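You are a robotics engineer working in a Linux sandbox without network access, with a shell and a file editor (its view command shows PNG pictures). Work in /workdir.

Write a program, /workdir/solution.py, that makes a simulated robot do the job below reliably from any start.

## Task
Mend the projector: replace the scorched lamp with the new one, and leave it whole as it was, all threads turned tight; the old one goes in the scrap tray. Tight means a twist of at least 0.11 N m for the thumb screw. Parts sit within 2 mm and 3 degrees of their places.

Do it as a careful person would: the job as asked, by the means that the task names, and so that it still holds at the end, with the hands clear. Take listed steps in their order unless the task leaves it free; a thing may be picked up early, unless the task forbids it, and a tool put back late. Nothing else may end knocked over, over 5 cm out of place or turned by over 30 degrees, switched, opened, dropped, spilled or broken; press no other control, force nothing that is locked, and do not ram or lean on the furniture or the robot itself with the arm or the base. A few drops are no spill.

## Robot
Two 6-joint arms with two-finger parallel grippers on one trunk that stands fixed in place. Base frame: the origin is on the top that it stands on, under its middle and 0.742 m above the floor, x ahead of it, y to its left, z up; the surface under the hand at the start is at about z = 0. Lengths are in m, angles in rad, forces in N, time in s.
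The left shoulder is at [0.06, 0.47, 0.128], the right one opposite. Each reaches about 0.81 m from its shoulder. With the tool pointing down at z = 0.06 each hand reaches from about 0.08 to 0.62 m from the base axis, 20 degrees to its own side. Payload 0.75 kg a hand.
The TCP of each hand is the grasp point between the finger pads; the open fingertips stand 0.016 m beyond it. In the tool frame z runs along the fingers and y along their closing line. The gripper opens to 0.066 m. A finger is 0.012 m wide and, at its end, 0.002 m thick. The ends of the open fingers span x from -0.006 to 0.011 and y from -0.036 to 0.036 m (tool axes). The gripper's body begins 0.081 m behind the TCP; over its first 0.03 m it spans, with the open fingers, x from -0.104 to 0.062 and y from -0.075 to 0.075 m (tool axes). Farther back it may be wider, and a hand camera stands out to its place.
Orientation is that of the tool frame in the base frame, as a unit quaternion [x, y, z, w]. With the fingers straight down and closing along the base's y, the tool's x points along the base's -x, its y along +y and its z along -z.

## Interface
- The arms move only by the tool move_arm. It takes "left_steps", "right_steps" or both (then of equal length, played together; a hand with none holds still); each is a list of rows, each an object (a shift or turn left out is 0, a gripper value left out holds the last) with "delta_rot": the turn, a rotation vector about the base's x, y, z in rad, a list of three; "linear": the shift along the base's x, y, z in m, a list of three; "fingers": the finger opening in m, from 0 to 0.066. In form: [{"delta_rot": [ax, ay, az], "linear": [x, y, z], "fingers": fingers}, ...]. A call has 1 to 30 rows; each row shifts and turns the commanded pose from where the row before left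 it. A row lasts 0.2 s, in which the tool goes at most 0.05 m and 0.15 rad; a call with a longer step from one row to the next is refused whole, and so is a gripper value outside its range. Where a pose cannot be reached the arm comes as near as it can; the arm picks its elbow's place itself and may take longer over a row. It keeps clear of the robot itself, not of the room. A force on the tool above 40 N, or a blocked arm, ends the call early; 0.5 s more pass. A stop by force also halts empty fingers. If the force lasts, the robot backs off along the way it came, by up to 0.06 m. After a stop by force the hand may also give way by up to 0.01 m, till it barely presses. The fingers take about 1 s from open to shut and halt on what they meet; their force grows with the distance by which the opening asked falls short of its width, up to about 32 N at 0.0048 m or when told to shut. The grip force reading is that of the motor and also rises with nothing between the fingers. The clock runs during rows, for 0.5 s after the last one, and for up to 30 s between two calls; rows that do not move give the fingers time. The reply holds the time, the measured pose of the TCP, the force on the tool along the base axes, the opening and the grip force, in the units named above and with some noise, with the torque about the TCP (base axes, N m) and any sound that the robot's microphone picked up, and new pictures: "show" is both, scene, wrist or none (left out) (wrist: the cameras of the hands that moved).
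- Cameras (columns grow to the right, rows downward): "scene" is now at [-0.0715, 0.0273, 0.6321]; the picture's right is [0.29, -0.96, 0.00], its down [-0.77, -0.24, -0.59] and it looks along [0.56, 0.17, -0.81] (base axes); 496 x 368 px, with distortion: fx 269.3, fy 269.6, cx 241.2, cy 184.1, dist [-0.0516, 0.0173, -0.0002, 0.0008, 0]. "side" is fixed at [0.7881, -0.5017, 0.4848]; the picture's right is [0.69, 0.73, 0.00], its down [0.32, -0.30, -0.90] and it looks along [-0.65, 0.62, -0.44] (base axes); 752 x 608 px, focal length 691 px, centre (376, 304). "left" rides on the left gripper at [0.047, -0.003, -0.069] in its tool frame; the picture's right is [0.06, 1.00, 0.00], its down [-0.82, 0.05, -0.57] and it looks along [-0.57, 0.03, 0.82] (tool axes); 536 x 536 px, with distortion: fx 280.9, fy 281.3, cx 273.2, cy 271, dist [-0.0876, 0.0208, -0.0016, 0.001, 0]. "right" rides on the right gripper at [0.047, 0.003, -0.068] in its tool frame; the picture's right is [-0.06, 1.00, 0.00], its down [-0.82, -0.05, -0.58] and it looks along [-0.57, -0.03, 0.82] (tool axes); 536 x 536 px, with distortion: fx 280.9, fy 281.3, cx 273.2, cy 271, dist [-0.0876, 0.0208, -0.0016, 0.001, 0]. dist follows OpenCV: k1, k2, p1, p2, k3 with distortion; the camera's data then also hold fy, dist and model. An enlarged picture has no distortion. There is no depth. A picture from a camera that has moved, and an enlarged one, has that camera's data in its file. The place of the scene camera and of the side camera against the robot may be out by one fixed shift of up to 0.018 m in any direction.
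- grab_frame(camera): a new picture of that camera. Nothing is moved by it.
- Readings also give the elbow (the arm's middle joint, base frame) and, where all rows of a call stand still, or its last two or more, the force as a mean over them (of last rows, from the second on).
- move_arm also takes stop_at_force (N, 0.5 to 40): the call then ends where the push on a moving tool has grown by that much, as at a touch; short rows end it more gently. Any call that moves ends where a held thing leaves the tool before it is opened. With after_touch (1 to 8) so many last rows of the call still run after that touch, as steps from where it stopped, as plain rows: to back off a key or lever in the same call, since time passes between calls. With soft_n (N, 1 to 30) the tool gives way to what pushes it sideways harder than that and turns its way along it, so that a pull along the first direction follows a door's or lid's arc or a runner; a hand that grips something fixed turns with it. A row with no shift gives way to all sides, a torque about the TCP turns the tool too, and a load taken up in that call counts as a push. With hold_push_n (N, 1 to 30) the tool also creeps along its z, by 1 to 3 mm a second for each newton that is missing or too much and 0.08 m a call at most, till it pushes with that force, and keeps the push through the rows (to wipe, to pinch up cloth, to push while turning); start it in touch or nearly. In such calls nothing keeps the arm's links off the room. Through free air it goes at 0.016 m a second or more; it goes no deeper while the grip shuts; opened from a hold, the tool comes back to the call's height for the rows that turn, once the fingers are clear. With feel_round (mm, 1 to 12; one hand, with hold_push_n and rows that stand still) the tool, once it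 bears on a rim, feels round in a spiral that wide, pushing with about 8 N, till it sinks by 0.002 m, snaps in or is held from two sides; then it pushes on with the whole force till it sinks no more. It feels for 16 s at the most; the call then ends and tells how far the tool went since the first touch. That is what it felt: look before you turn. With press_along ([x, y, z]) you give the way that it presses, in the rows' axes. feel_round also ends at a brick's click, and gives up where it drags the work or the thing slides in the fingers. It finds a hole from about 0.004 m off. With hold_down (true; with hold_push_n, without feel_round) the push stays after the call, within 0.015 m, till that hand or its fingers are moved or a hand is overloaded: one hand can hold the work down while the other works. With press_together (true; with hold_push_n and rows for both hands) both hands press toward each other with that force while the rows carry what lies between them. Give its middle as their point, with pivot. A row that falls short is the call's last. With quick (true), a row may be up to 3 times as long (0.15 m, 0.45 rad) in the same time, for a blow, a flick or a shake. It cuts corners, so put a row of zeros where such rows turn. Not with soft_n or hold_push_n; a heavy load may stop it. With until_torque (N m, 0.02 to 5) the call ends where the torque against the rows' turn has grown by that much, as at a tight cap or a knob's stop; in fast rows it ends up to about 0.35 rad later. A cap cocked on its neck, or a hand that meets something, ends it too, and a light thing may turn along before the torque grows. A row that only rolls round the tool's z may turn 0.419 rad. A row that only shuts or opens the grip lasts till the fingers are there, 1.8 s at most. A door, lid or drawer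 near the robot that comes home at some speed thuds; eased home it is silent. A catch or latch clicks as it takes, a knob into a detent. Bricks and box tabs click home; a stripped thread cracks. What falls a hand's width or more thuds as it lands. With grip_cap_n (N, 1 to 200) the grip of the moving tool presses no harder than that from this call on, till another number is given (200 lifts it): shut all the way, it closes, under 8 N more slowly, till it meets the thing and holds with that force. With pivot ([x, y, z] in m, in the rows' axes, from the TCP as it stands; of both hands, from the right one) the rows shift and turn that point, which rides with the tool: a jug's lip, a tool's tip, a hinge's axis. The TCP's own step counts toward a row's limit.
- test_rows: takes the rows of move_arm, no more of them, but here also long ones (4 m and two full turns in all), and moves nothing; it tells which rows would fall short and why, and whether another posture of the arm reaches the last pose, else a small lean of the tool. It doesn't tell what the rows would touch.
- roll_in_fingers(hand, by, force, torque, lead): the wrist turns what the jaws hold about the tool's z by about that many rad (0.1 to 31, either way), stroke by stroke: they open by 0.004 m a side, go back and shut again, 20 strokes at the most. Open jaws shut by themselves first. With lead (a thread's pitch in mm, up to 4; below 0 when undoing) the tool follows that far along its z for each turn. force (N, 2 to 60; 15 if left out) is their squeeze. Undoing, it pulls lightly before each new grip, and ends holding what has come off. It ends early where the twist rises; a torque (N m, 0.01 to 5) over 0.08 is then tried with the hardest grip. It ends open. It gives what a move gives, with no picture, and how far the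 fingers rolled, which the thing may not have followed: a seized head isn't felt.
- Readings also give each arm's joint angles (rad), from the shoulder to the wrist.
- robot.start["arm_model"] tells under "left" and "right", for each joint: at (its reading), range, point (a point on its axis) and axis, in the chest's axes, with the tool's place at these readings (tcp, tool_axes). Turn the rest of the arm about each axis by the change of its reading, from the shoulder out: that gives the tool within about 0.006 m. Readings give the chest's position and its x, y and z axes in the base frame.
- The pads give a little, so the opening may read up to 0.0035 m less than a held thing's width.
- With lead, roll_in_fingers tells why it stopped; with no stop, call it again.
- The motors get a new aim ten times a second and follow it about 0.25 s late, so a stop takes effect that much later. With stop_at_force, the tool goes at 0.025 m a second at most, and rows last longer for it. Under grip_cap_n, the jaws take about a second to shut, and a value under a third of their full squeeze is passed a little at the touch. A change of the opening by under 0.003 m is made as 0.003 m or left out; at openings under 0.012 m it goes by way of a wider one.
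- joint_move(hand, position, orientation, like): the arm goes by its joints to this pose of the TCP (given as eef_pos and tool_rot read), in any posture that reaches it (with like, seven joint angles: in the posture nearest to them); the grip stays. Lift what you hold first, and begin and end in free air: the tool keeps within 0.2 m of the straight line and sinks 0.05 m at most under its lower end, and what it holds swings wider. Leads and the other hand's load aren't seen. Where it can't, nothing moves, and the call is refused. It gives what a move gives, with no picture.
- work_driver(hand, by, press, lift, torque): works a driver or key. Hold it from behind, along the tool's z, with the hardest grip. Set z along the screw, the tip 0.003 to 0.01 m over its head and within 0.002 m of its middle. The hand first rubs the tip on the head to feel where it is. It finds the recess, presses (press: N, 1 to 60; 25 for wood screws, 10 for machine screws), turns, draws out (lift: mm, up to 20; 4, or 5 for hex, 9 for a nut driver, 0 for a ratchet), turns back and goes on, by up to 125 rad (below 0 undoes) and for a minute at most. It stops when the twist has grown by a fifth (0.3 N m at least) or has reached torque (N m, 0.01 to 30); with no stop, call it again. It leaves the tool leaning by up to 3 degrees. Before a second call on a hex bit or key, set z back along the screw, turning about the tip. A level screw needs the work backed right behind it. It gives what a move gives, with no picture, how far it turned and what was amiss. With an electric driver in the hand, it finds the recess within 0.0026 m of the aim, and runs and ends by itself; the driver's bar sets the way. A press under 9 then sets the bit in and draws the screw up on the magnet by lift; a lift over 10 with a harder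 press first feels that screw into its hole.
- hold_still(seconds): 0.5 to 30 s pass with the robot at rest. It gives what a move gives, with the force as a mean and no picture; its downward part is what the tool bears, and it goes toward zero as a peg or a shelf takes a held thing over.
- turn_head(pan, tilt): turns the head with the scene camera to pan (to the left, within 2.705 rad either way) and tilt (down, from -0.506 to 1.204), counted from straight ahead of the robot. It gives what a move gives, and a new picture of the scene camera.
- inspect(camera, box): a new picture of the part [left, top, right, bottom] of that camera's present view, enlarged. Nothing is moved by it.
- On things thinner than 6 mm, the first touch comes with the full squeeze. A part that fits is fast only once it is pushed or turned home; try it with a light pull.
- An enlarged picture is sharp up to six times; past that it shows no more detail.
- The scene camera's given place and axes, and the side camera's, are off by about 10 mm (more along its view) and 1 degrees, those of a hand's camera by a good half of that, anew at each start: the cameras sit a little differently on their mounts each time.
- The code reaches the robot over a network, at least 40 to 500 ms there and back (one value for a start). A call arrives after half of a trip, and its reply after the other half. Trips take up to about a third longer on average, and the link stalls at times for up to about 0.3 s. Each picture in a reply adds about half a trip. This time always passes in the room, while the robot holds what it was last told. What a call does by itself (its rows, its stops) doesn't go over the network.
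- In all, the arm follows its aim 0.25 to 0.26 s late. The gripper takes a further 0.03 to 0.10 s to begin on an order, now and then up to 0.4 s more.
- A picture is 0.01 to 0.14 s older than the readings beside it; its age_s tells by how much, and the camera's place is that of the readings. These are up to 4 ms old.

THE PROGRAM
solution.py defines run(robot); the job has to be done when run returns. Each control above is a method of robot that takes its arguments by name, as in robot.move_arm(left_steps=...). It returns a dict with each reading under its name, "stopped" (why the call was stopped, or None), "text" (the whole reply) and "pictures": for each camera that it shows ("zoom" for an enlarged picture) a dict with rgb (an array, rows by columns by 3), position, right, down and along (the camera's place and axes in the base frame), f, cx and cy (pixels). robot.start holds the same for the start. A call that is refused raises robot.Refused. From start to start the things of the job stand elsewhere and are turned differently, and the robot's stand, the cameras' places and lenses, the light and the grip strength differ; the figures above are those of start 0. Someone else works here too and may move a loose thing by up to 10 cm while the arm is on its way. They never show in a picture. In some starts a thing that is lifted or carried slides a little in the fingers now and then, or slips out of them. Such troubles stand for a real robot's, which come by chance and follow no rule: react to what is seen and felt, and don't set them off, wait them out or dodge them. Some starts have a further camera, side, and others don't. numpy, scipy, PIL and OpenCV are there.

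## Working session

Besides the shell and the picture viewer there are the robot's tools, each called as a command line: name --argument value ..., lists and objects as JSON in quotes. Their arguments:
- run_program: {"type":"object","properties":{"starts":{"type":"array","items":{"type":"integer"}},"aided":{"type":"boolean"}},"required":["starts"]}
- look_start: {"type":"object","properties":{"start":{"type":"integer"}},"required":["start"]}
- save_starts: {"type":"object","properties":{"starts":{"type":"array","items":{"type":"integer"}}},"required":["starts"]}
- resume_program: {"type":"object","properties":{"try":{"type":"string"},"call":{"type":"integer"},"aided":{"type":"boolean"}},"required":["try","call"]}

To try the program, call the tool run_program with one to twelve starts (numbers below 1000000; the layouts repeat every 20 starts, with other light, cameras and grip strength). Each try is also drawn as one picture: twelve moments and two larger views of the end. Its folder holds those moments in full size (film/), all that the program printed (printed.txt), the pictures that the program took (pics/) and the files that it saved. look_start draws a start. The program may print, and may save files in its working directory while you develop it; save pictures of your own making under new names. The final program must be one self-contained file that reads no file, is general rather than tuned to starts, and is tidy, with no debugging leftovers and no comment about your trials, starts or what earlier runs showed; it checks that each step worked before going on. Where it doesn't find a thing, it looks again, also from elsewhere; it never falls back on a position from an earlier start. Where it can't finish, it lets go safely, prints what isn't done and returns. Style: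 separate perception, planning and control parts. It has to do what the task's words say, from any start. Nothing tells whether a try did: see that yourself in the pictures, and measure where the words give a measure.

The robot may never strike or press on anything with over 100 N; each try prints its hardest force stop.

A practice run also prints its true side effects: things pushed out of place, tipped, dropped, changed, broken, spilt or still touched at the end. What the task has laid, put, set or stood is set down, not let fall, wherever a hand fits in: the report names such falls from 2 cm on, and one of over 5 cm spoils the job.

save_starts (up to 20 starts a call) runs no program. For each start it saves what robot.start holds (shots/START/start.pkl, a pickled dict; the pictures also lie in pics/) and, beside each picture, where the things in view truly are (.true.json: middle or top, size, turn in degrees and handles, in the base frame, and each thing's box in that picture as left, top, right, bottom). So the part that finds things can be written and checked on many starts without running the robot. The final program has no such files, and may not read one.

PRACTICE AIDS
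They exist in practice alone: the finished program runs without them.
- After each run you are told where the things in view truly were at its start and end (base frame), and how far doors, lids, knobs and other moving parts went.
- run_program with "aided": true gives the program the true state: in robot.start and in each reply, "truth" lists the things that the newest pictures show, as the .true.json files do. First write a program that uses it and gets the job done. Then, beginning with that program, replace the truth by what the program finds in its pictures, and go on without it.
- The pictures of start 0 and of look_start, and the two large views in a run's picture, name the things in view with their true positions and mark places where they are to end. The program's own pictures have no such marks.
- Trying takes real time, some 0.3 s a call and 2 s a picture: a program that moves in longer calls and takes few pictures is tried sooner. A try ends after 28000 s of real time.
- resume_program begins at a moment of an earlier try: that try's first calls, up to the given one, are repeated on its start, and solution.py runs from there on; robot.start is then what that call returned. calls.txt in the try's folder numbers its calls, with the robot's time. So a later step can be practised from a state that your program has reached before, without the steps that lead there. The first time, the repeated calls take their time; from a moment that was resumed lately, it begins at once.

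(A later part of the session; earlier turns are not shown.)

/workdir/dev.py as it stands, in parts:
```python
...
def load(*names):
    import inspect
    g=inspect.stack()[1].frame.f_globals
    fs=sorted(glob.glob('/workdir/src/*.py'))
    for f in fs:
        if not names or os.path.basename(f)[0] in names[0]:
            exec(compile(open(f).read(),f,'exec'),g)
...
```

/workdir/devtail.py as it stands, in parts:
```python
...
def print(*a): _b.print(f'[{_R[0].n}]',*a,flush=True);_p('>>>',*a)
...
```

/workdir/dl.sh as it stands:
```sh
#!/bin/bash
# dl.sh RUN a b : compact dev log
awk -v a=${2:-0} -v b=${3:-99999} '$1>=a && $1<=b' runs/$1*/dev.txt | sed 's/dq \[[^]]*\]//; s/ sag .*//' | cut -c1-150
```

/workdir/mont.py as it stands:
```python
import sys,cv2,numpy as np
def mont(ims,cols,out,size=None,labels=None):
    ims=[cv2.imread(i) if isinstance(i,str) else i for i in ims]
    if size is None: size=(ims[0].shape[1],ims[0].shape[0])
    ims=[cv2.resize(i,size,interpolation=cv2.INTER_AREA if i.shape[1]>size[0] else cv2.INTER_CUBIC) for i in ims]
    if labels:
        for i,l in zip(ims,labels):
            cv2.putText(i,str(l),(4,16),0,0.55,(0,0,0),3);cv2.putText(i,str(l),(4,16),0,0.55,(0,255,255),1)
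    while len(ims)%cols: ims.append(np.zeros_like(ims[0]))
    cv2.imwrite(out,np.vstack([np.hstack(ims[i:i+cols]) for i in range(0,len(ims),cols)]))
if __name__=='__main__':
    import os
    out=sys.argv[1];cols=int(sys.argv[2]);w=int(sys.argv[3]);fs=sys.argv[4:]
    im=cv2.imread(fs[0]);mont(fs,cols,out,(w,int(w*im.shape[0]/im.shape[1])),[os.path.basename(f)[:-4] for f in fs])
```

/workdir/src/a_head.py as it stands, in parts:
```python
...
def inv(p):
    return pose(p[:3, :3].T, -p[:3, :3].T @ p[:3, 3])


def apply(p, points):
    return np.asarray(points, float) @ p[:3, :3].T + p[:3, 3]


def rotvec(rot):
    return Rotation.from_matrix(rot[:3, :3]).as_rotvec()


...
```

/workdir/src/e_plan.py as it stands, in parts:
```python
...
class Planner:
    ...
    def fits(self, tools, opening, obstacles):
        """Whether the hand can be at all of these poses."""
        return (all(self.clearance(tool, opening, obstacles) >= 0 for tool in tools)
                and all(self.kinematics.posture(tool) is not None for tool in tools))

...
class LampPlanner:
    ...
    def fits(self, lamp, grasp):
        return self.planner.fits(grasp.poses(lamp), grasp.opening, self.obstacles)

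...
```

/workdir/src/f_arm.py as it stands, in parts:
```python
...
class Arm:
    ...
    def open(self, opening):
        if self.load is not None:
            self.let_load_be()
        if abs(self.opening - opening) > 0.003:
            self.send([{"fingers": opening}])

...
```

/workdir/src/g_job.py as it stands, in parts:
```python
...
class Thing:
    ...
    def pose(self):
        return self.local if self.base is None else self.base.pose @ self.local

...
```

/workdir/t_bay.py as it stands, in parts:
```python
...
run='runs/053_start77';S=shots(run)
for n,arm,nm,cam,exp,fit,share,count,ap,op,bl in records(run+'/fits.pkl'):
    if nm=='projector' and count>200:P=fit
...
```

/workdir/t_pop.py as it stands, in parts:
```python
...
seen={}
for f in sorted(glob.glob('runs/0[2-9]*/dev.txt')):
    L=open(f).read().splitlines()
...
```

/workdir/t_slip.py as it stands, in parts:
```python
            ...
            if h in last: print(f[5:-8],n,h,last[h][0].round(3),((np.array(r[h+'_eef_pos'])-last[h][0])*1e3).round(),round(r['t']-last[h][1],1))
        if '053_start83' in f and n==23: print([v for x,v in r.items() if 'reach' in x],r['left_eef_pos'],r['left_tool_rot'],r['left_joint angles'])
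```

run_program --starts '[89,94,95,96,97,98,99,55,56,57,58,140]'

```text
start 89: the program ran to its end; ended at 980 s after 563 calls; force stops 0; side effects: none; picture: runs/058_start89/film.png
truly, at the start (base frame, m): lamp cover middle [0.271, -0.002, 0.115], turned -90.0 degrees; new lamp middle [0.366, 0.276, 0.03], turned -154.0 degrees; thumb screw middle [0.271, 0.054, 0.113], turned -90.0 degrees; thumb screw middle [0.271, -0.058, 0.113], turned -90.0 degrees; scrap tray top [0.29, -0.26, 0.004], turned -90.0 degrees; white projector middle [0.301, 0.05, 0.054], turned -90.0 degrees; scrap tray middle [0.29, -0.26, 0.014], turned -90.0 degrees; leaflet middle [0.599, 0.037, 0.133], turned -101.0 degrees
truly, at the end (base frame, m): lamp cover middle [0.271, -0.002, 0.115], turned -90.0 degrees; new lamp middle [0.271, -0.002, 0.065], turned -90.0 degrees; thumb screw middle [0.271, 0.054, 0.113], turned -23.0 degrees; thumb screw middle [0.271, -0.058, 0.113], turned -55.0 degrees; scorched lamp middle [0.293, -0.259, 0.043], turned -90.0 degrees; scrap tray top [0.29, -0.26, 0.004], turned -90.0 degrees; scrap tray middle [0.29, -0.26, 0.014], turned -90.0 degrees; coiled network cable middle [0.66, -0.47, 0.01], turned -50.0 degrees
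[300] put the new lamp in: the new lamp slipped from the fingers
[563] The projector is mended.
[563] END t 980 cpu 52

start 94: the program ran to its end; ended at 851 s after 526 calls; force stops 0; side effects: none; picture: runs/058_start94/film.png
truly, at the start (base frame, m): lamp cover middle [0.271, -0.002, 0.115], turned -90.0 degrees; new lamp middle [0.249, 0.395, 0.03], turned 32.0 degrees; thumb screw middle [0.271, 0.054, 0.113], turned -90.0 degrees; thumb screw middle [0.271, -0.058, 0.113], turned -90.0 degrees; scrap tray top [0.29, -0.26, 0.004], turned -90.0 degrees; white projector middle [0.301, 0.05, 0.054], turned -90.0 degrees; scrap tray middle [0.29, -0.26, 0.014], turned -90.0 degrees; leaflet middle [0.612, 0.078, 0.133], turned -104.0 degrees
truly, at the end (base frame, m): lamp cover middle [0.271, -0.003, 0.115], turned -90.0 degrees; new lamp middle [0.271, -0.002, 0.065], turned -90.0 degrees; thumb screw middle [0.271, 0.054, 0.113], turned -57.0 degrees; thumb screw middle [0.271, -0.058, 0.113], turned -27.0 degrees; scorched lamp middle [0.293, -0.261, 0.043], turned -91.0 degrees; scrap tray top [0.29, -0.26, 0.004], turned -90.0 degrees; scrap tray middle [0.29, -0.26, 0.014], turned -90.0 degrees; coiled network cable middle [0.66, -0.47, 0.01], turned -50.0 degrees
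[526] The projector is mended.
[526] END t 851 cpu 44

start 95: the program ran to its end; ended at 1055 s after 527 calls; force stops 0; side effects: none; picture: runs/058_start95/film.png
truly, at the start (base frame, m): lamp cover middle [0.221, 0.048, 0.115], turned -90.0 degrees; new lamp middle [0.241, 0.336, 0.03], turned -115.0 degrees; thumb screw middle [0.221, 0.104, 0.113], turned -90.0 degrees; thumb screw middle [0.221, -0.008, 0.113], turned -90.0 degrees; scrap tray top [0.24, -0.21, 0.004], turned -90.0 degrees; white projector middle [0.251, 0.1, 0.054], turned -90.0 degrees; scrap tray middle [0.24, -0.21, 0.014], turned -90.0 degrees; leaflet middle [0.579, 0.23, 0.133], turned -88.0 degrees
truly, at the end (base frame, m): lamp cover middle [0.221, 0.048, 0.115], turned -91.0 degrees; new lamp middle [0.221, 0.048, 0.065], turned -90.0 degrees; thumb screw middle [0.221, 0.104, 0.113], turned -17.0 degrees; thumb screw middle [0.221, -0.008, 0.113], turned -22.0 degrees; scorched lamp middle [0.245, -0.21, 0.043], turned -91.0 degrees; scrap tray top [0.24, -0.21, 0.004], turned -90.0 degrees; scrap tray middle [0.24, -0.21, 0.014], turned -90.0 degrees; coiled network cable middle [0.61, -0.42, 0.01], turned -50.0 degrees; leaflet middle [0.579, 0.23, 0.133], turned -88.0 degrees; white projector middle [0.25, 0.1, 0.054], turned -90.0 degrees; slide clicker middle [0.63, 0.68, 0.009], turned -65.0 degrees
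[275] put the new lamp in: the new lamp slipped from the fingers
[527] The projector is mended.
[527] END t 1054 cpu 57

start 96: the program ran to its end; ended at 881 s after 531 calls; force stops 0; side effects: none; picture: runs/058_start96/film.png
truly, at the start (base frame, m): lamp cover middle [0.171, -0.002, 0.115], turned -90.0 degrees; new lamp middle [0.238, 0.329, 0.03], turned 46.0 degrees; thumb screw middle [0.171, 0.054, 0.113], turned -90.0 degrees; thumb screw middle [0.171, -0.058, 0.113], turned -90.0 degrees; scrap tray top [0.19, -0.26, 0.004], turned -90.0 degrees; leaflet middle [0.506, -0.065, 0.133], turned -81.0 degrees; white projector middle [0.2, 0.05, 0.054], turned -90.0 degrees; scrap tray middle [0.19, -0.26, 0.014], turned -90.0 degrees
truly, at the end (base frame, m): lamp cover middle [0.171, -0.002, 0.115], turned -90.0 degrees; new lamp middle [0.171, -0.002, 0.065], turned -90.0 degrees; thumb screw middle [0.171, 0.054, 0.113], turned -26.0 degrees; thumb screw middle [0.171, -0.058, 0.113], turned -48.0 degrees; scorched lamp middle [0.192, -0.258, 0.043], turned -90.0 degrees; coiled network cable middle [0.56, -0.47, 0.01], turned -50.0 degrees; scrap tray middle [0.19, -0.26, 0.014], turned -90.0 degrees; slide clicker middle [0.58, 0.63, 0.009], turned -65.0 degrees
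[531] The projector is mended.
[531] END t 881 cpu 50

start 97: the program ran to its end; ended at 882 s after 527 calls; force stops 0; side effects: none; picture: runs/058_start97/film.png
truly, at the start (base frame, m): lamp cover middle [0.221, -0.002, 0.115], turned -90.0 degrees; new lamp middle [0.302, 0.304, 0.03], turned 26.0 degrees; thumb screw middle [0.221, 0.054, 0.113], turned -90.0 degrees; thumb screw middle [0.221, -0.058, 0.113], turned -90.0 degrees; scrap tray top [0.24, -0.26, 0.004], turned -90.0 degrees; white projector middle [0.25, 0.05, 0.054], turned -90.0 degrees; leaflet middle [0.513, 0.046, 0.133], turned -91.0 degrees; scrap tray middle [0.24, -0.26, 0.014], turned -90.0 degrees
truly, at the end (base frame, m): lamp cover middle [0.22, -0.002, 0.115], turned -90.0 degrees; new lamp middle [0.221, -0.002, 0.065], turned -90.0 degrees; thumb screw middle [0.221, 0.054, 0.113], turned -20.0 degrees; thumb screw middle [0.221, -0.058, 0.113], turned -51.0 degrees; scorched lamp middle [0.243, -0.259, 0.043], turned -90.0 degrees; scrap tray top [0.24, -0.26, 0.004], turned -90.0 degrees; scrap tray middle [0.24, -0.26, 0.014], turned -90.0 degrees; coiled network cable middle [0.61, -0.47, 0.01], turned -50.0 degrees; slide clicker middle [0.63, 0.63, 0.009], turned -65.0 degrees
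[527] The projector is mended.
[527] END t 882 cpu 50

start 98: the program ran to its end; ended at 1131 s after 640 calls; force stops 0; side effects: none; picture: runs/058_start98/film.png
truly, at the start (base frame, m): lamp cover middle [0.171, 0.048, 0.115], turned -90.0 degrees; new lamp middle [-0.017, 0.273, 0.03], turned -76.0 degrees; thumb screw middle [0.171, 0.104, 0.113], turned -90.0 degrees; thumb screw middle [0.171, -0.008, 0.113], turned -90.0 degrees; scrap tray top [0.19, -0.21, 0.004], turned -90.0 degrees; white projector middle [0.2, 0.1, 0.054], turned -90.0 degrees; leaflet middle [0.498, 0.157, 0.133], turned -102.0 degrees; scrap tray middle [0.19, -0.21, 0.014], turned -90.0 degrees
truly, at the end (base frame, m): lamp cover middle [0.171, 0.048, 0.115], turned -91.0 degrees; new lamp middle [0.171, 0.048, 0.065], turned -90.0 degrees; thumb screw middle [0.171, 0.104, 0.112], turned -25.0 degrees; thumb screw middle [0.171, -0.008, 0.113], turned -20.0 degrees; scorched lamp middle [0.192, -0.211, 0.043], turned -90.0 degrees; scrap tray top [0.19, -0.21, 0.004], turned -90.0 degrees; coiled network cable middle [0.56, -0.42, 0.01], turned -50.0 degrees; scrap tray middle [0.19, -0.21, 0.014], turned -90.0 degrees; leaflet middle [0.498, 0.157, 0.133], turned -102.0 degrees; slide clicker middle [0.58, 0.68, 0.009], turned -65.0 degrees; white projector middle [0.201, 0.1, 0.054], turned -90.0 degrees
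[320] put the new lamp in: the new lamp catches at the bay's rim
[375] put the new lamp in: the new lamp catches at the bay's rim
[640] The projector is mended.
[640] END t 1130 cpu 78

start 99: the program ran to its end; ended at 839 s after 534 calls; force stops 0; side effects: none; picture: runs/058_start99/film.png
truly, at the start (base frame, m): lamp cover middle [0.271, -0.052, 0.115], turned -90.0 degrees; new lamp middle [0.082, 0.208, 0.03], turned -18.0 degrees; thumb screw middle [0.271, 0.004, 0.113], turned -90.0 degrees; thumb screw middle [0.271, -0.108, 0.113], turned -90.0 degrees; scrap tray top [0.29, -0.31, 0.004], turned -90.0 degrees; white projector middle [0.3, 0.0, 0.054], turned -90.0 degrees; scrap tray middle [0.29, -0.31, 0.014], turned -90.0 degrees; leaflet middle [0.604, -0.129, 0.133], turned -75.0 degrees
truly, at the end (base frame, m): lamp cover middle [0.271, -0.052, 0.115], turned -90.0 degrees; new lamp middle [0.271, -0.052, 0.065], turned -90.0 degrees; thumb screw middle [0.271, 0.004, 0.112], turned -26.0 degrees; thumb screw middle [0.271, -0.108, 0.113], turned -28.0 degrees; scorched lamp middle [0.291, -0.311, 0.043], turned -91.0 degrees; scrap tray top [0.29, -0.31, 0.004], turned -90.0 degrees; scrap tray middle [0.29, -0.31, 0.014], turned -90.0 degrees; coiled network cable middle [0.66, -0.52, 0.01], turned -50.0 degrees; slide clicker middle [0.68, 0.58, 0.009], turned -65.0 degrees
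[534] The projector is mended.
[534] END t 839 cpu 47

start 55: the program ran to its end; ended at 932 s after 545 calls; force stops 0; side effects: none; picture: runs/058_start55/film.png
truly, at the start (base frame, m): lamp cover middle [0.221, 0.048, 0.115], turned -90.0 degrees; new lamp middle [0.241, 0.336, 0.03], turned -115.0 degrees; thumb screw middle [0.221, 0.104, 0.113], turned -90.0 degrees; thumb screw middle [0.221, -0.008, 0.113], turned -90.0 degrees; scrap tray top [0.24, -0.21, 0.004], turned -90.0 degrees; white projector middle [0.251, 0.1, 0.054], turned -90.0 degrees; leaflet middle [0.579, 0.23, 0.133], turned -88.0 degrees; scrap tray middle [0.24, -0.21, 0.014], turned -90.0 degrees
truly, at the end (base frame, m): lamp cover middle [0.22, 0.048, 0.115], turned -90.0 degrees; new lamp middle [0.221, 0.048, 0.065], turned -90.0 degrees; thumb screw middle [0.221, 0.104, 0.113], turned -24.0 degrees; thumb screw middle [0.221, -0.008, 0.113], turned -8.0 degrees; scorched lamp middle [0.25, -0.215, 0.043], turned -91.0 degrees; scrap tray top [0.24, -0.21, 0.004], turned -90.0 degrees; scrap tray middle [0.24, -0.21, 0.014], turned -90.0 degrees; coiled network cable middle [0.61, -0.42, 0.01], turned -50.0 degrees; leaflet middle [0.579, 0.23, 0.133], turned -88.0 degrees; white projector middle [0.251, 0.1, 0.054], turned -90.0 degrees; slide clicker middle [0.63, 0.68, 0.009], turned -65.0 degrees
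[39] stand the new lamp up: the new lamp slipped from the fingers
[545] The projector is mended.
[545] END t 932 cpu 54

start 56: the program ran to its end; ended at 925 s after 539 calls; force stops 0; side effects: none; picture: runs/058_start56/film.png
truly, at the start (base frame, m): lamp cover middle [0.171, -0.002, 0.115], turned -90.0 degrees; new lamp middle [0.238, 0.329, 0.03], turned 46.0 degrees; thumb screw middle [0.171, 0.054, 0.113], turned -90.0 degrees; thumb screw middle [0.171, -0.058, 0.113], turned -90.0 degrees; scrap tray top [0.19, -0.26, 0.004], turned -90.0 degrees; white projector middle [0.201, 0.05, 0.054], turned -90.0 degrees; leaflet middle [0.506, -0.065, 0.133], turned -81.0 degrees; scrap tray middle [0.19, -0.26, 0.014], turned -90.0 degrees
truly, at the end (base frame, m): lamp cover middle [0.169, 0.0, 0.115], turned -91.0 degrees; new lamp middle [0.169, 0.0, 0.065], turned -91.0 degrees; thumb screw middle [0.169, 0.056, 0.113], turned -26.0 degrees; thumb screw middle [0.168, -0.056, 0.113], turned -57.0 degrees; scorched lamp middle [0.191, -0.26, 0.043], turned -90.0 degrees; scrap tray top [0.19, -0.26, 0.004], turned -90.0 degrees; coiled network cable middle [0.56, -0.47, 0.01], turned -50.0 degrees; scrap tray middle [0.19, -0.26, 0.014], turned -90.0 degrees; slide clicker middle [0.58, 0.63, 0.009], turned -65.0 degrees
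[283] put the new lamp in: the new lamp is not where it should be
[539] The projector is mended.
[539] END t 925 cpu 53

start 57: the program ran to its end; ended at 823 s after 509 calls; force stops 0; side effects: none; picture: runs/058_start57/film.png
truly, at the start (base frame, m): lamp cover middle [0.221, -0.002, 0.115], turned -90.0 degrees; new lamp middle [0.302, 0.304, 0.03], turned 26.0 degrees; thumb screw middle [0.221, 0.054, 0.113], turned -90.0 degrees; thumb screw middle [0.221, -0.058, 0.113], turned -90.0 degrees; scrap tray top [0.24, -0.26, 0.004], turned -90.0 degrees; white projector middle [0.251, 0.05, 0.054], turned -90.0 degrees; leaflet middle [0.513, 0.046, 0.133], turned -91.0 degrees; scrap tray middle [0.24, -0.26, 0.014], turned -90.0 degrees
truly, at the end (base frame, m): lamp cover middle [0.222, -0.001, 0.115], turned -90.0 degrees; new lamp middle [0.221, -0.002, 0.065], turned -90.0 degrees; thumb screw middle [0.221, 0.054, 0.113], turned -16.0 degrees; thumb screw middle [0.221, -0.058, 0.113], turned -21.0 degrees; scorched lamp middle [0.248, -0.27, 0.043], turned -90.0 degrees; scrap tray top [0.24, -0.26, 0.004], turned -90.0 degrees; scrap tray middle [0.24, -0.26, 0.014], turned -90.0 degrees; coiled network cable middle [0.61, -0.47, 0.01], turned -50.0 degrees; slide clicker middle [0.63, 0.63, 0.009], turned -65.0 degrees
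[509] The projector is mended.
[509] END t 824 cpu 49

start 58: the program ran to its end; ended at 991 s after 536 calls; force stops 0; side effects: none; picture: runs/058_start58/film.png
truly, at the start (base frame, m): lamp cover middle [0.171, 0.048, 0.115], turned -90.0 degrees; new lamp middle [-0.017, 0.273, 0.03], turned -76.0 degrees; thumb screw middle [0.171, 0.104, 0.113], turned -90.0 degrees; thumb screw middle [0.171, -0.008, 0.113], turned -90.0 degrees; scrap tray top [0.19, -0.21, 0.004], turned -90.0 degrees; leaflet middle [0.498, 0.157, 0.133], turned -102.0 degrees; white projector middle [0.2, 0.1, 0.054], turned -90.0 degrees; coiled network cable middle [0.56, -0.42, 0.01], turned -50.0 degrees; scrap tray middle [0.19, -0.21, 0.014], turned -90.0 degrees
truly, at the end (base frame, m): lamp cover middle [0.171, 0.048, 0.115], turned -90.0 degrees; new lamp middle [0.171, 0.048, 0.065], turned -90.0 degrees; thumb screw middle [0.171, 0.104, 0.113], turned -16.0 degrees; thumb screw middle [0.171, -0.008, 0.113], turned -29.0 degrees; scorched lamp middle [0.195, -0.207, 0.043], turned -90.0 degrees; coiled network cable middle [0.56, -0.42, 0.01], turned -50.0 degrees; scrap tray middle [0.19, -0.21, 0.014], turned -90.0 degrees; leaflet middle [0.498, 0.157, 0.133], turned -102.0 degrees; slide clicker middle [0.58, 0.68, 0.009], turned -65.0 degrees; white projector middle [0.2, 0.1, 0.054], turned -90.0 degrees
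[536] The projector is mended.
[536] END t 990 cpu 60

start 140: the program ran to its end; ended at 913 s after 496 calls; force stops 0; side effects: none; picture: runs/058_start140/film.png
truly, at the start (base frame, m): lamp cover middle [0.271, 0.048, 0.115], turned -90.0 degrees; new lamp middle [0.224, 0.399, 0.03], turned 139.0 degrees; thumb screw middle [0.271, 0.104, 0.113], turned -90.0 degrees; thumb screw middle [0.271, -0.008, 0.113], turned -90.0 degrees; scrap tray top [0.29, -0.21, 0.004], turned -90.0 degrees; white projector middle [0.301, 0.1, 0.054], turned -90.0 degrees; scrap tray middle [0.29, -0.21, 0.014], turned -90.0 degrees; leaflet middle [0.566, 0.049, 0.133], turned -92.0 degrees
truly, at the end (base frame, m): lamp cover middle [0.271, 0.048, 0.115], turned -91.0 degrees; new lamp middle [0.271, 0.048, 0.065], turned -90.0 degrees; thumb screw middle [0.271, 0.104, 0.113], turned -53.0 degrees; thumb screw middle [0.271, -0.008, 0.113], turned -43.0 degrees; scorched lamp middle [0.292, -0.209, 0.043], turned -92.0 degrees; scrap tray top [0.29, -0.21, 0.004], turned -90.0 degrees; scrap tray middle [0.29, -0.21, 0.014], turned -90.0 degrees; white projector middle [0.3, 0.1, 0.054], turned -90.0 degrees; coiled network cable middle [0.66, -0.42, 0.01], turned -50.0 degrees
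[496] The projector is mended.
[496] END t 912 cpu 48
```

```bash
cd /workdir && ./dl.sh 058_start98 283 322 | cut -c1-135; echo; ./dl.sh 058_start56 278 295| cut -c1-135
```

```text
 283   537   spot l new lamp True 0.88/269 d [-0.3 -0. -0. ][ 0.  0.1 -0. ]  
 285   540   closed 0.012 0.0113
 287   552   travel l [0.172 0.05  0.199] miss [4.7 3.8 5.8] 11s
 288   552   spot l new lamp True 0.86/176 d [-0.  0.4 0.2][ 0.1 -0.1 -0.1]  
 288   552   spot l projector True 0.95/242 d [5.3 0.3 0.5][ 0.2 0.6 -0.2]  
 288   552   off [10.1  7.1] z 67.9
 290   554   spot l new lamp True 0.84/173 d [ 0. -0. -0.][-0.  0.1 -0. ]  
 290   554   off [0.3 1.5] z 59.7
 290   554   aim 3 0.3
 296   562   spot l new lamp True 0.86/178 d [0. 0.1 0.1][ 0.1 -0.1 0.1]  
 296   562   off [ 2.  15.5] z 46.0
 298   565   spot l new lamp True 0.84/173 d [-0. -0. -0.][-0. 0. -0.]  
 298   565   off [0.7 0.7] z 60.5
 298   565   aim 3 0.7
 304   573   spot l new lamp True 0.86/178 d [-0.  0.  0.1][0. 0. 0.1]  
 304   573   off [0.7 3.8] z 63.7
 306   575   spot l new lamp True 0.84/173 d [-0. -0. -0.1][ 0.1 -0. -0. ]  
 306   575   off [1.4 0.4] z 61.3
 309   578   spot l new lamp True 0.83/170 d [0. 0. 0.][ 0.1 -0. -0.1]  
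 309   578   off [0.8 0.3] z 60.9
 309   578   aim 6 0.8
 315   587   spot l new lamp True 0.83/172 d [0. 0. 0.][-0.1 0.  0.1]  
 315   587   off [0.9 2.7] z 62.8
 315   587   aim 1 0.9
 320   595 >>> put the new lamp in: the new lamp catches at the bay's rim
 322   604   travel l [0.389 0.558 0.096] miss [5.9 2.5 7.8] 10s

 278   499   spot r old lamp True 0.79/256 d [ 0.8 -0.6 0.8][-0.9 -0.3 0.1]  
 278   499 STEP 6 put the new lamp in
 279   505   travel r [ 0.33 -0.47  0.25] miss [ 6.2  4.1 20.2] 6s
 280   507   travel l [0.333 0.541 0.175] miss [0.2 0.1 6.8] 3s
 281   507   spot l new lamp True 0.90/302 d [-0.1 0.1 -0.1][0.1 0.1 0.1]  
 281   507  pick new lamp 0.012 lean 15 [333.2 541.2 55.2][ 0.9 -0.1 61.5]
 282   511   travel l [0.323 0.546 0.12 ] miss [0.3 3.  9. ] 4s
 283   511   TWIN
 283   511   spot l new lamp False 0.06/16 d [ 36. -22.4 -15.2][ 0.5 -1.5 169.9]  
 283   511 >>> put the new lamp in: the new lamp is not where it should be
 285   515 STEP 6 put the new lamp in
 286   519   travel l [0.333 0.541 0.175] miss [ 1.4  3.2 15. ] 4s
 287   519   spot l new lamp False 0.21/53 d [ 51.3 -30.1 -3. ][ 0.5 -0.3 -2.7]  
 287   519   detect new lamp True [354.5 462.5 56. ][ 0. -0. 59.4] 2.2s
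 288   524   travel l [0.354 0.463 0.176] miss [0.5 0.3 5.6] 6s
 289   524   spot l new lamp True 0.93/310 d [ 0.3 -1.9 -0.4][-0.2 0.3 0.2]  
 289   524  pick new lamp 0.012 lean 16 [355. 460.7 55.7][-0.1 0.4 59.6]
 291   531   travel l [0.345 0.467 0.12 ] miss [1.8 3.9 7.2] 5s
 292   531   spot l new lamp True 0.89/304 d [-0.9 0. -0.8][ 0.3 -0.1 0.1]  
 294   533   spot l new lamp True 0.85/251 d [-0. -0.2 0. ][-0.1 0. -0.1]  
```

```bash
cd /workdir && cat > tseq.py <<'E'
import pickle,sys,glob,numpy as np
f=open(glob.glob('runs/'+sys.argv[1]+'*')[0]+'/log.pkl','rb');a,b=int(sys.argv[2]),int(sys.argv[3]);h=sys.argv[4] if len(sys.argv)>4 else 'left'
while True:
    try: n,k,arg,r=pickle.load(f)
    except EOFError: break
    if a<=n<=b and k=='move_arm' and h+'_steps' in arg:
        d=sum((np.array(x.get('linear',[0,0,0])) for x in arg[h+'_steps']),np.zeros(3))
        print(n,len(arg[h+'_steps']),'cmd',(d*1e3).round(1),'pos',(np.array(r[h+'_eef_pos'])*1e3).round(1),'F',r[h+'_wrist_force'],r[h+'_grip_width'])
E
python3 tseq.py 058_start98 287 320; echo; ./dl.sh 058_start98 345 420 | grep -E "off|aim|push|>>>"
```

```text
287 10 cmd [ -53.  -114.6  -33.1] pos [163.1  50.4 195.3] F [0.5, -0.7, 1.5] 0.0113
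289 5 cmd [12.5  1.6 -8. ] pos [173.5  51.9 187.2] F [0.2, -0.9, 2.2] 0.0113
291 5 cmd [ -1.2  -0.3 -14.9] pos [173.5  52.4 178.3] F [-0.7, 4.4, 13.7] 0.0113
292 4 cmd [-0.6 -0.3 -3.9] pos [173.4  52.8 177.9] F [-1.2, 6.6, 16.4] 0.0113
293 5 cmd [ 0.1  0.  -4. ] pos [173.4  53.5 177.4] F [-3.1, 12.0, 22.3] 0.0113
294 2 cmd [ 0.   1.8 13. ] pos [173.   53.1 163.1] F [1.8, -6.5, -4.1] 0.0113
295 3 cmd [ 1.  -0.6 11.6] pos [172.7  52.9 173.3] F [1.0, -2.4, -6.7] 0.0113
297 5 cmd [-0.  -0.4 15. ] pos [173.1  52.  187.5] F [-0.6, -1.8, -6.7] 0.0113
299 5 cmd [ -1.   -0.6 -29.4] pos [172.9  52.3 178.3] F [-0.4, 3.7, 12.7] 0.0113
300 4 cmd [-0.8 -0.1 -4.1] pos [172.9  52.8 178. ] F [-0.7, 5.1, 14.2] 0.0113
301 5 cmd [ 0. -0. -4.] pos [172.9  53.2 177.8] F [-1.6, 10.7, 18.3] 0.0113
302 2 cmd [-0.2  1.5 13.9] pos [172.8  53.1 177.8] F [-0.6, 0.5, 1.7] 0.0113
303 3 cmd [-0.2 -0.  26.1] pos [172.3  53.3 190.8] F [1.1, -1.2, -5.6] 0.0113
305 2 cmd [  1.1  -2.9 -12.3] pos [172.3  51.3 188.4] F [-1.8, 6.8, -5.2] 0.0113
307 2 cmd [ 0.3  2.  14.3] pos [172.9  51.9 192.4] F [1.1, -2.3, -6.6] 0.0113
308 3 cmd [ -0.7  -0.7 -18.2] pos [173.1  51.3 188.1] F [0.2, -0.5, 0.4] 0.0113
310 5 cmd [  0.1   0.4 -15.9] pos [173.4  52.1 178.4] F [-1.6, 4.2, 7.2] 0.0113
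311 4 cmd [-0.   0.1 -4.1] pos [173.4  52.6 178. ] F [-1.0, 5.3, 15.2] 0.0113
312 5 cmd [ 0. -0. -4.] pos [173.7  53.1 177.9] F [-1.5, 7.5, 19.8] 0.0113
313 2 cmd [ 0.5  1.4 13.8] pos [173.6  53.  177.9] F [0.3, 0.4, -0.3] 0.0113
314 3 cmd [-0.1 -0.  26.1] pos [172.5  53.  190.1] F [0.1, -1.2, -6.2] 0.0113
316 6 cmd [  0.3  -1.2 -32. ] pos [173.7  52.4 178.4] F [0.6, 5.4, 12.2] 0.0113
317 4 cmd [ 0. -0. -4.] pos [173.6  52.8 177.8] F [-0.6, 6.9, 14.0] 0.0113
318 5 cmd [-0.9 -0.4 -3.9] pos [173.6  53.1 177.6] F [-1.1, 10.0, 21.6] 0.0113
319 2 cmd [ 0.4  1.3 13.4] pos [173.5  53.1 177.6] F [0.2, -0.8, 4.0] 0.0113
320 3 cmd [ 0.7  0.3 26. ] pos [173.3  53.4 189.3] F [0.2, -0.8, -6.6] 0.0113

 345   649   off [1.5 2.4] z 58.9
 348   652   off [1.1 1.4] z 62.2
 348   652   aim 6 1.1
 354   660   off [2.1 2.4] z 59.5
 356   662   off [0.4 0.7] z 61.6
 356   662   aim 3 0.4
 362   670   off [0.5 2.7] z 62.8
 362   670   aim 1 0.5
 368   679   off [1.9 3.9] z 63.2
 370   681   off [0.3 1.9] z 62.7
 370   681   aim 3 0.3
 375   689 >>> put the new lamp in: the new lamp catches at the bay's rim
 398   737   off [4.4 9.7] z 70.3
 400   739   off [0.2 3.4] z 57.7
 403   742   off [0.9 0.9] z 60.3
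 403   742   aim 6 0.9
 409   750   off [0.6 1.9] z 62.0
 409   750   aim 1 0.6
 415   758   off [1.7 3.2] z 63.2
 417   760   off [1.8 2.7] z 63.3
 420   763   off [0.2 1. ] z 60.0
 420   763   aim 6 0.2
```

```bash
cd /workdir && python3 tseq.py 058_start98 419 432; cat > tentry.py <<'E'
from dev import *
load('a')
def recs(f):
    f=open(f,'rb')
    while True:
        try: yield pickle.load(f)
        except EOFError: return
for d in sorted(sum([glob.glob('runs/'+p+'_*') for p in sys.argv[1:]],[])):
    L=open(d+'/dev.txt').read().splitlines()
    s6=[int(l.split()[0]) for l in L if 'STEP 6' in l];s7=[int(l.split()[0]) for l in L if 'STEP 7' in l]
    if not s7: continue
    aims=[int(l.split()[0]) for l in L if ' aim ' in l and s6[0]<int(l.split()[0])<s7[0]]
    F={}
    for r in recs(d+'/fits.pkl'): F.setdefault(r[0],{})[r[2]]=r[5]
    ns=[n for n in sorted(F) if aims[-1]<=n<=s7[0] and 'new lamp' in F[n] and 'projector' in F[n]]
    out=[]
    for n in ns[:3]:
        w=inv(F[n]['projector'])@F[n]['new lamp'];out.append((apply(w,(0,0,-.053))*1e3).round(1).tolist())
        if n==ns[0]: out.append(np.degrees(rotvec(w)).round(1).tolist())
    print(d[5:].replace('start',''),len(aims),ns[1]-ns[0]-1,*out)
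E
python3 tentry.py 052 053 057 058 | tr -d ','
```

```text
419 3 cmd [-2.6  3.3  1.2] pos [173.1  50.2 188.3] F [3.0, -9.7, 0.9] 0.0113
421 5 cmd [  0.6  -1.3 -24.6] pos [173.1  51.1 179.1] F [-0.7, 0.8, 11.2] 0.0113
422 4 cmd [-0.9 -0.2 -4.1] pos [173.1  51.6 178.8] F [-0.7, 5.6, 15.9] 0.0113
423 5 cmd [ 0. -0. -4.] pos [172.6  50.6 166.1] F [0.7, -1.3, 2.7] 0.0113
425 7 cmd [  1.2   0.4 -22.3] pos [173.4  51.3 144.6] F [1.1, -0.4, 1.8] 0.0113
427 11 cmd [ -1.7  -0.2 -35.2] pos [173.1  51.6 109.5] F [0.7, -1.2, 2.9] 0.0113
428 3 cmd [ 0.4  4.2 -2.2] pos [172.8  51.9 108.8] F [0.7, -7.8, 2.0] 0.0113
429 3 cmd [-0.7  1.8 -4.1] pos [172.8  52.5 107.4] F [2.1, -8.4, 4.6] 0.0113
430 3 cmd [-0.4  2.2 -4.8] pos [173.   52.5 104.8] F [2.6, -9.9, 4.0] 0.0113
431 3 cmd [-0.2  1.6 -5.9] pos [172.7  52.6 103. ] F [1.7, -6.8, 7.7] 0.0113
432 3 cmd [-0.7  1.8 -5.1] pos [172.7  52.7 102.8] F [2.5, -10.4, 14.0] 0.0113
052_59 1 2 [0.5 1.3 8.0] [-0.4 -0.4 -0.3] [-0.8 0.0 -6.4] [-0.5 0.5 -36.2]
052_60 1 1 [0.4 -1.0 7.8] [0.2 0.1 0.3] [-0.6 1.2 -8.2] [-0.5 0.6 -36.0]
052_61 1 1 [1.2 -0.9 9.6] [-0.1 0.0 0.8] [0.4 1.0 -7.4] [0.2 -0.1 -36.4]
052_62 1 1 [-0.3 -0.6 9.0] [-0.2 0.1 0.3] [-0.1 0.1 -6.3] [-0.4 -0.7 -36.5]
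052_63 1 1 [-0.6 -0.6 6.5] [0.0 0.1 -0.0] [0.2 0.1 -7.7] [0.4 -0.8 -36.3]
052_66 2 1 [0.5 -0.5 7.4] [-0.2 0.0 -0.2] [-0.3 0.1 -6.8] [-0.5 -0.5 -34.5]
052_67 1 1 [0.7 -1.4 8.9] [-0.4 -0.0 0.6] [0.2 -1.3 -5.8] [0.3 0.6 -37.5]
052_68 1 1 [0.3 0.0 7.3] [-0.1 0.2 -0.3] [0.3 0.8 -7.3] [0.8 0.2 -35.8]
052_69 1 1 [0.2 -1.8 10.0] [-0.1 -0.0 0.1] [-0.6 0.4 -8.4] [-0.7 0.6 -37.9]
052_70 1 1 [0.3 1.8 2.2] [-0.0 -0.0 -0.3] [-0.6 -0.1 -6.4] [0.8 0.4 -35.9]
052_71 1 1 [0.7 -0.2 8.8] [-0.1 -0.2 0.1] [-0.0 1.0 -7.8] [-0.6 -0.5 -37.4]
052_72 1 1 [2.5 -1.4 10.1] [-0.0 -0.1 0.8] [-0.6 0.6 -9.5] [0.4 -0.9 -37.4]
053_73 1 1 [0.1 0.8 4.6] [-0.0 0.1 -0.5] [-0.1 0.5 -8.3] [-0.3 0.1 -40.8]
053_74 1 1 [0.1 -0.8 9.1] [-0.2 -0.0 0.4] [0.3 0.2 -6.9] [0.1 0.1 -37.1]
053_75 1 1 [0.1 -0.6 5.8] [0.1 -0.0 -0.2] [0.2 1.2 -12.7] [0.4 -0.0 -37.7]
053_76 1 1 [1.0 -2.1 8.9] [-0.5 -0.1 -0.3] [-0.4 0.1 -8.0] [-0.3 0.4 -35.9]
053_79 1 1 [0.6 -0.8 8.4] [-0.1 -0.1 0.1] [-0.6 1.2 -14.3] [-0.7 0.6 -42.9]
053_80 1 2 [0.9 -0.3 6.9] [0.2 -0.1 0.3] [-0.1 0.6 -11.2] [0.9 -0.6 -33.0]
053_81 1 1 [0.5 0.2 5.1] [-0.2 -0.2 -0.4] [-0.4 0.3 -6.1] [0.6 0.7 -35.1]
053_82 1 1 [-0.5 -0.2 6.7] [0.2 -0.0 0.4] [0.2 -0.4 -6.9] [1.0 -2.1 -36.6]
053_84 1 2 [-1.2 -1.0 10.8] [-0.3 -0.2 -0.6] [0.5 0.1 -11.3] [-0.2 0.1 -41.2]
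057_77 2 1 [-0.0 -0.0 7.9] [0.0 0.0 -0.2] [-0.1 1.7 -11.1] [-0.6 0.9 -36.9]
057_78 1 1 [0.1 -1.2 8.4] [0.0 0.2 -0.0] [-0.1 1.0 -7.2] [-0.0 0.1 -36.9]
057_83 1 1 [2.7 -1.4 9.4] [-0.5 -0.0 0.1] [-0.9 0.1 -7.9] [0.1 -0.4 -36.1]
057_85 1 1 [-0.6 -0.5 6.3] [0.4 0.8 0.5] [0.1 1.2 -8.8] [0.1 -0.5 -36.3]
057_86 1 2 [-0.8 -0.7 6.2] [0.0 -0.1 -0.3] [0.2 0.3 -11.7] [-0.3 0.0 -37.6]
057_87 1 1 [-0.6 0.2 7.2] [0.1 0.2 -0.1] [0.5 0.2 -8.2] [0.8 -0.3 -35.5]
057_88 1 1 [0.4 0.7 7.1] [-0.3 -0.1 0.3] [0.7 -0.0 -7.4] [0.6 -0.4 -36.3]
057_90 1 1 [0.4 -0.5 7.1] [0.4 0.2 0.4] [-0.6 0.1 -12.2] [-0.4 0.1 -39.0]
057_91 1 1 [0.5 -0.1 5.7] [0.0 0.1 -0.3] [0.0 -0.1 -7.1] [0.0 -1.3 -35.6]
057_92 1 1 [1.3 -1.9 9.6] [-0.1 -0.1 0.7] [-0.5 1.2 -7.8] [-0.5 0.5 -35.0]
057_93 1 1 [0.8 0.4 6.9] [0.3 -0.1 0.3] [-0.9 0.0 -7.3] [-0.6 0.1 -36.9]
058_140 1 2 [0.5 0.0 8.4] [-0.2 -0.1 0.0] [-0.3 0.5 -9.1] [0.0 -0.1 -34.1]
058_55 1 1 [0.0 -3.6 9.6] [-0.6 -0.0 0.4] [0.2 0.4 -6.5] [0.6 -0.1 -35.3]
058_56 1 1 [1.1 -1.4 9.0] [-0.2 -0.2 0.2] [-0.6 1.1 -7.1] [-0.4 0.2 -34.5]
058_57 1 1 [-0.3 0.1 8.4] [0.0 -0.3 -0.2] [-0.0 0.8 -6.8] [0.5 -0.2 -34.1]
058_58 2 1 [0.1 0.8 8.1] [-1.5 0.2 0.0] [0.3 0.2 -8.9] [0.4 -1.1 -37.2]
058_89 2 1 [-0.3 -0.7 5.5] [-0.0 0.2 0.4] [0.6 1.2 -7.5] [0.6 -0.5 -35.2]
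058_94 1 1 [0.3 -0.9 10.4] [-0.4 0.1 0.3] [-0.9 1.2 -5.4] [-0.8 0.6 -35.9]
058_95 1 1 [-0.3 1.0 6.0] [0.1 -0.1 0.0] [-0.0 0.6 -7.5] [0.5 -0.1 -36.2]
058_96 1 2 [0.4 -0.3 10.4] [-0.3 0.2 -0.1] [0.4 1.2 -10.8] [0.7 0.2 -37.6]
058_97 1 1 [0.5 1.0 7.7] [-0.1 0.0 -0.4] [-0.1 0.0 -7.5] [0.4 -1.0 -37.0]
058_98 11 3 [-0.0 -0.2 7.0] [0.0 0.0 -0.0] [-0.3 0.4 -14.8] [0.2 -0.9 -36.2]
058_99 1 1 [0.1 -0.4 9.5] [-0.0 -0.1 -0.1] [0.0 -0.2 -10.7] [-0.8 0.2 -39.9]
```

```bash
cd /workdir && cat > tentry2.py <<'E'
from dev import *
load('a')
def recs(f):
    f=open(f,'rb')
    while True:
        try: yield pickle.load(f)
        except EOFError: return
for d in sorted(sum([glob.glob('runs/'+p+'*') for p in sys.argv[1:]],[])):
    L=open(d+'/dev.txt').read().splitlines()
    s6=[int(l.split()[0]) for l in L if 'STEP 6' in l];s7=[int(l.split()[0]) for l in L if 'STEP 7' in l]
    if not s7: continue
    aims=[int(l.split()[0]) for l in L if ' aim ' in l and s6[0]<int(l.split()[0])<s7[0]]
    F={}
    for r in recs(d+'/fits.pkl'): F.setdefault(r[0],{})[r[2]]=r[5]
    R={n:(k,r) for n,k,a,r in recs(d+'/log.pkl')}
    rd=lambda n:pose(Rotation.from_quat(R[n][1]['left_tool_rot']).as_matrix(),R[n][1]['left_eef_pos'])
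    for a in aims:
        b=max(n for n in R if n<=a and R[n][0]=='move_arm')
        cam={r[0]:r[8] for r in recs(d+'/fits.pkl')}[a]
        out=[]
        for n in [b]+list(range(a+1,a+5)):
            if R[n][0]!='move_arm': break
            w=inv(F[a]['projector'])@cam@inv(rd(b))@rd(n)@inv(cam)@F[a]['new lamp']
            out.append((apply(w,(0,0,-.056))*1e3).round(1).tolist()+np.degrees(rotvec(w)).round(1).tolist())
        if len(out)>2 and out[1][2]>-6.3: print(d[5:].replace('start',''),a,*out[:4])
E
python3 tentry2.py 043 047 052 053 057 058 | tr -d ','
```

```text
043_38 266 [-0.0 -0.4 5.6 -0.3 -0.1 -0.3] [-0.6 -0.5 -5.0 -0.4 -0.1 0.0] [-0.5 -0.6 -5.3 -1.0 -0.2 -0.0] [-0.1 -0.5 -5.7 -1.2 -0.5 -0.1]
043_38 274 [-0.5 0.6 3.9 0.1 -0.0 -0.3] [-0.0 -0.5 -5.1 -0.7 -0.0 0.2] [0.1 -0.4 -5.2 -0.8 -0.1 0.2] [0.4 -0.2 -5.6 -1.2 -0.4 0.1]
043_38 282 [-0.8 -0.2 6.1 -0.1 -0.3 -0.2] [-0.0 -0.4 -4.8 -0.4 0.1 -0.1] [0.2 -0.3 -5.1 -0.6 0.1 0.0] [1.0 -0.4 -19.1 -0.0 0.2 0.2]
043_40 260 [0.7 -0.7 5.8 -0.1 -0.0 -0.1] [1.3 -0.5 -4.8 -0.6 -0.2 0.0] [1.6 -0.8 -5.1 -1.2 -0.4 0.2] [2.9 0.0 -19.9 -0.1 -0.1 0.7]
043_43 271 [-0.4 -0.0 6.7 -0.1 -0.2 0.2] [0.5 -1.3 -3.7 -0.4 -0.1 -0.2] [0.8 -1.9 -3.8 -0.9 -0.3 -0.0] [0.8 -2.1 -4.0 -1.2 -0.2 0.1]
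043_43 284 [-0.6 -0.1 2.5 -0.2 0.2 -0.4] [0.3 -0.4 -4.7 -0.3 -0.3 0.2] [-0.0 -0.5 -4.8 -0.9 -0.1 0.2] [-0.3 0.6 -14.8 -0.1 -0.1 -0.0]
043_52 287 [-0.3 0.4 4.6 0.7 0.2 -0.0] [0.4 -0.0 -4.3 -0.6 -0.2 0.1] [0.5 0.1 -4.6 -0.8 -0.2 0.1] [0.6 0.0 -4.9 -1.2 -0.5 0.3]
047_2056 289 [-0.5 -2.3 8.5 -0.4 0.0 0.4] [-0.3 -1.4 -4.8 -0.5 -0.0 0.0] [-0.5 -1.5 -5.6 -1.0 -0.0 0.1] [-0.2 -1.4 -5.9 -1.3 -0.3 0.0]
047_3057 307 [-0.0 0.7 6.6 -0.2 -0.3 0.3] [-1.1 -0.9 -4.7 -0.6 0.4 -0.1] [-1.1 -1.1 -5.0 -0.8 0.1 0.1] [-1.2 -1.0 -5.1 -1.0 0.1 0.0]
047_46 309 [0.5 0.6 4.8 0.2 -0.1 0.0] [0.7 -0.7 -4.6 -0.6 -0.0 0.1] [0.9 -0.5 -5.2 -1.1 -0.2 0.1] [1.2 -0.5 -5.5 -1.5 -0.4 0.1]
047_51 286 [0.1 -0.9 4.9 -0.0 -0.1 0.1] [-0.2 -0.8 -4.5 -0.5 -0.1 0.0] [-0.3 -0.7 -4.7 -0.7 -0.1 0.2] [-0.3 -0.5 -5.1 -1.3 -0.1 0.1]
047_51 292 [-0.0 0.2 5.1 -1.0 -0.0 -0.1] [0.3 -0.9 -4.1 -0.6 -0.0 0.2] [0.4 -0.9 -4.2 -0.6 -0.1 0.2] [0.4 -0.9 -4.9 -1.3 -0.3 0.1]
052_59 299 [0.5 1.3 5.0 -0.4 -0.4 -0.3] [-0.5 -0.1 -5.2 -0.3 -0.1 -0.1] [-0.0 -0.0 -9.4 -0.2 -0.1 -0.2]
052_66 314 [0.5 -0.2 6.3 -0.1 -0.1 0.0] [0.1 -0.6 -4.5 -0.8 -0.2 0.3] [0.2 -0.4 -4.6 -0.8 -0.2 0.3] [0.5 -0.7 -4.8 -1.2 -0.4 0.1]
053_84 344 [-1.2 -1.0 7.8 -0.3 -0.2 -0.6] [-0.1 -0.6 -4.7 -0.6 -0.1 -0.0] [1.7 -0.2 -14.4 -0.1 -0.1 0.4]
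057_77 324 [-0.6 -0.7 4.6 -0.1 0.2 0.0] [0.6 -1.5 -3.8 -0.6 -0.2 0.2] [0.6 -1.5 -4.0 -0.8 -0.2 0.3] [0.2 -1.8 -4.6 -1.3 -0.3 0.2]
057_86 320 [-0.8 -0.7 3.2 0.0 -0.1 -0.3] [-0.5 -0.4 -4.6 -0.5 -0.1 0.1] [0.7 0.2 -14.8 -0.2 0.1 0.3]
058_140 279 [0.6 0.0 5.4 -0.2 -0.1 0.0] [0.6 -0.3 -5.1 -0.3 -0.1 0.2] [2.3 0.2 -12.1 -0.3 -0.1 0.3]
058_58 298 [-0.4 -1.0 6.8 0.0 -0.1 -0.1] [0.8 -0.9 -4.8 -0.8 -0.1 0.0] [1.0 -0.7 -5.2 -1.1 -0.1 0.2] [1.3 -0.9 -5.5 -1.5 -0.4 0.3]
058_89 330 [0.5 0.6 5.2 0.2 0.0 0.3] [0.3 -0.2 -5.0 -0.6 -0.5 -0.2] [0.1 -0.3 -5.3 -0.9 -0.3 -0.3] [-0.0 -0.1 -5.6 -1.1 -0.3 -0.2]
058_96 306 [0.4 -0.4 7.4 -0.3 0.2 -0.1] [0.0 -0.9 -4.7 -0.5 -0.0 0.5] [1.5 0.7 -14.3 -0.2 -0.3 0.6]
058_98 290 [0.0 -0.3 3.7 -0.3 0.2 0.1] [0.8 0.2 -5.2 -0.2 -0.2 0.1] [0.8 0.1 -5.6 -0.6 -0.3 -0.0] [0.7 0.0 -6.1 -1.1 -0.3 0.1]
058_98 298 [0.3 0.4 4.5 0.2 -0.0 0.3] [0.4 -0.5 -4.7 -0.6 -0.1 -0.1] [0.6 -0.4 -5.0 -1.0 -0.2 -0.1] [0.7 -0.6 -5.2 -1.4 -0.3 0.0]
058_98 309 [0.3 -0.6 4.9 -0.1 -0.2 -0.1] [0.5 -0.3 -4.8 -0.4 0.1 0.2] [0.7 -0.2 -5.2 -0.7 -0.1 0.1] [1.0 -0.4 -5.3 -1.2 -0.1 0.0]
058_98 315 [-0.7 -0.3 6.9 -1.1 0.1 0.1] [1.2 -0.4 -4.8 -0.6 -0.2 0.3] [1.3 -0.5 -5.4 -0.9 -0.3 0.3] [1.3 -0.6 -5.6 -1.3 -0.3 0.3]
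058_98 348 [1.1 -0.1 6.2 -0.0 -0.3 -0.1] [-0.6 -0.7 -4.4 -0.5 0.1 0.0] [-0.1 -0.7 -5.0 -1.2 -0.2 0.2] [0.1 -0.7 -5.3 -1.5 -0.2 0.2]
058_98 356 [0.2 -0.2 5.6 -0.1 -0.1 -0.2] [0.7 -0.4 -4.4 -0.5 -0.3 -0.0] [0.8 -0.4 -4.7 -0.8 -0.3 -0.1] [1.1 -0.6 -5.0 -1.2 -0.4 0.0]
058_98 362 [0.2 -0.4 6.8 -1.1 -0.2 0.1] [0.8 -1.4 -3.7 -1.1 -0.3 -0.1] [1.0 -1.3 -3.8 -1.3 -0.3 -0.0] [1.3 -1.4 -4.1 -1.7 -0.6 0.1]
058_98 370 [-0.0 0.2 6.7 -0.1 -0.2 0.2] [-0.5 -0.8 -4.5 -0.4 0.3 -0.1] [-0.2 -0.9 -4.9 -0.8 0.1 0.0] [0.0 -0.4 -5.1 -0.9 -0.0 0.1]
058_98 403 [0.2 -0.7 4.3 -0.2 -0.1 -0.2] [-0.6 -1.1 -4.3 -0.5 -0.3 -0.2] [-0.6 -0.9 -4.7 -1.0 -0.1 0.1] [-0.3 -0.8 -5.0 -1.3 -0.3 0.2]
058_98 409 [0.2 -0.0 6.0 -1.1 -0.3 0.6] [-0.5 -1.2 -4.2 -0.8 0.1 -0.1] [-0.3 -1.2 -4.7 -1.2 -0.1 0.1] [-0.1 -0.8 -4.9 -1.4 -0.1 0.1]
058_98 420 [-0.0 -0.2 4.0 0.0 0.0 -0.0] [0.2 -0.1 -5.2 -0.5 0.1 0.0] [0.4 -0.0 -5.5 -0.8 -0.1 0.1] [0.5 -0.1 -18.2 0.0 -0.3 -0.1]
```

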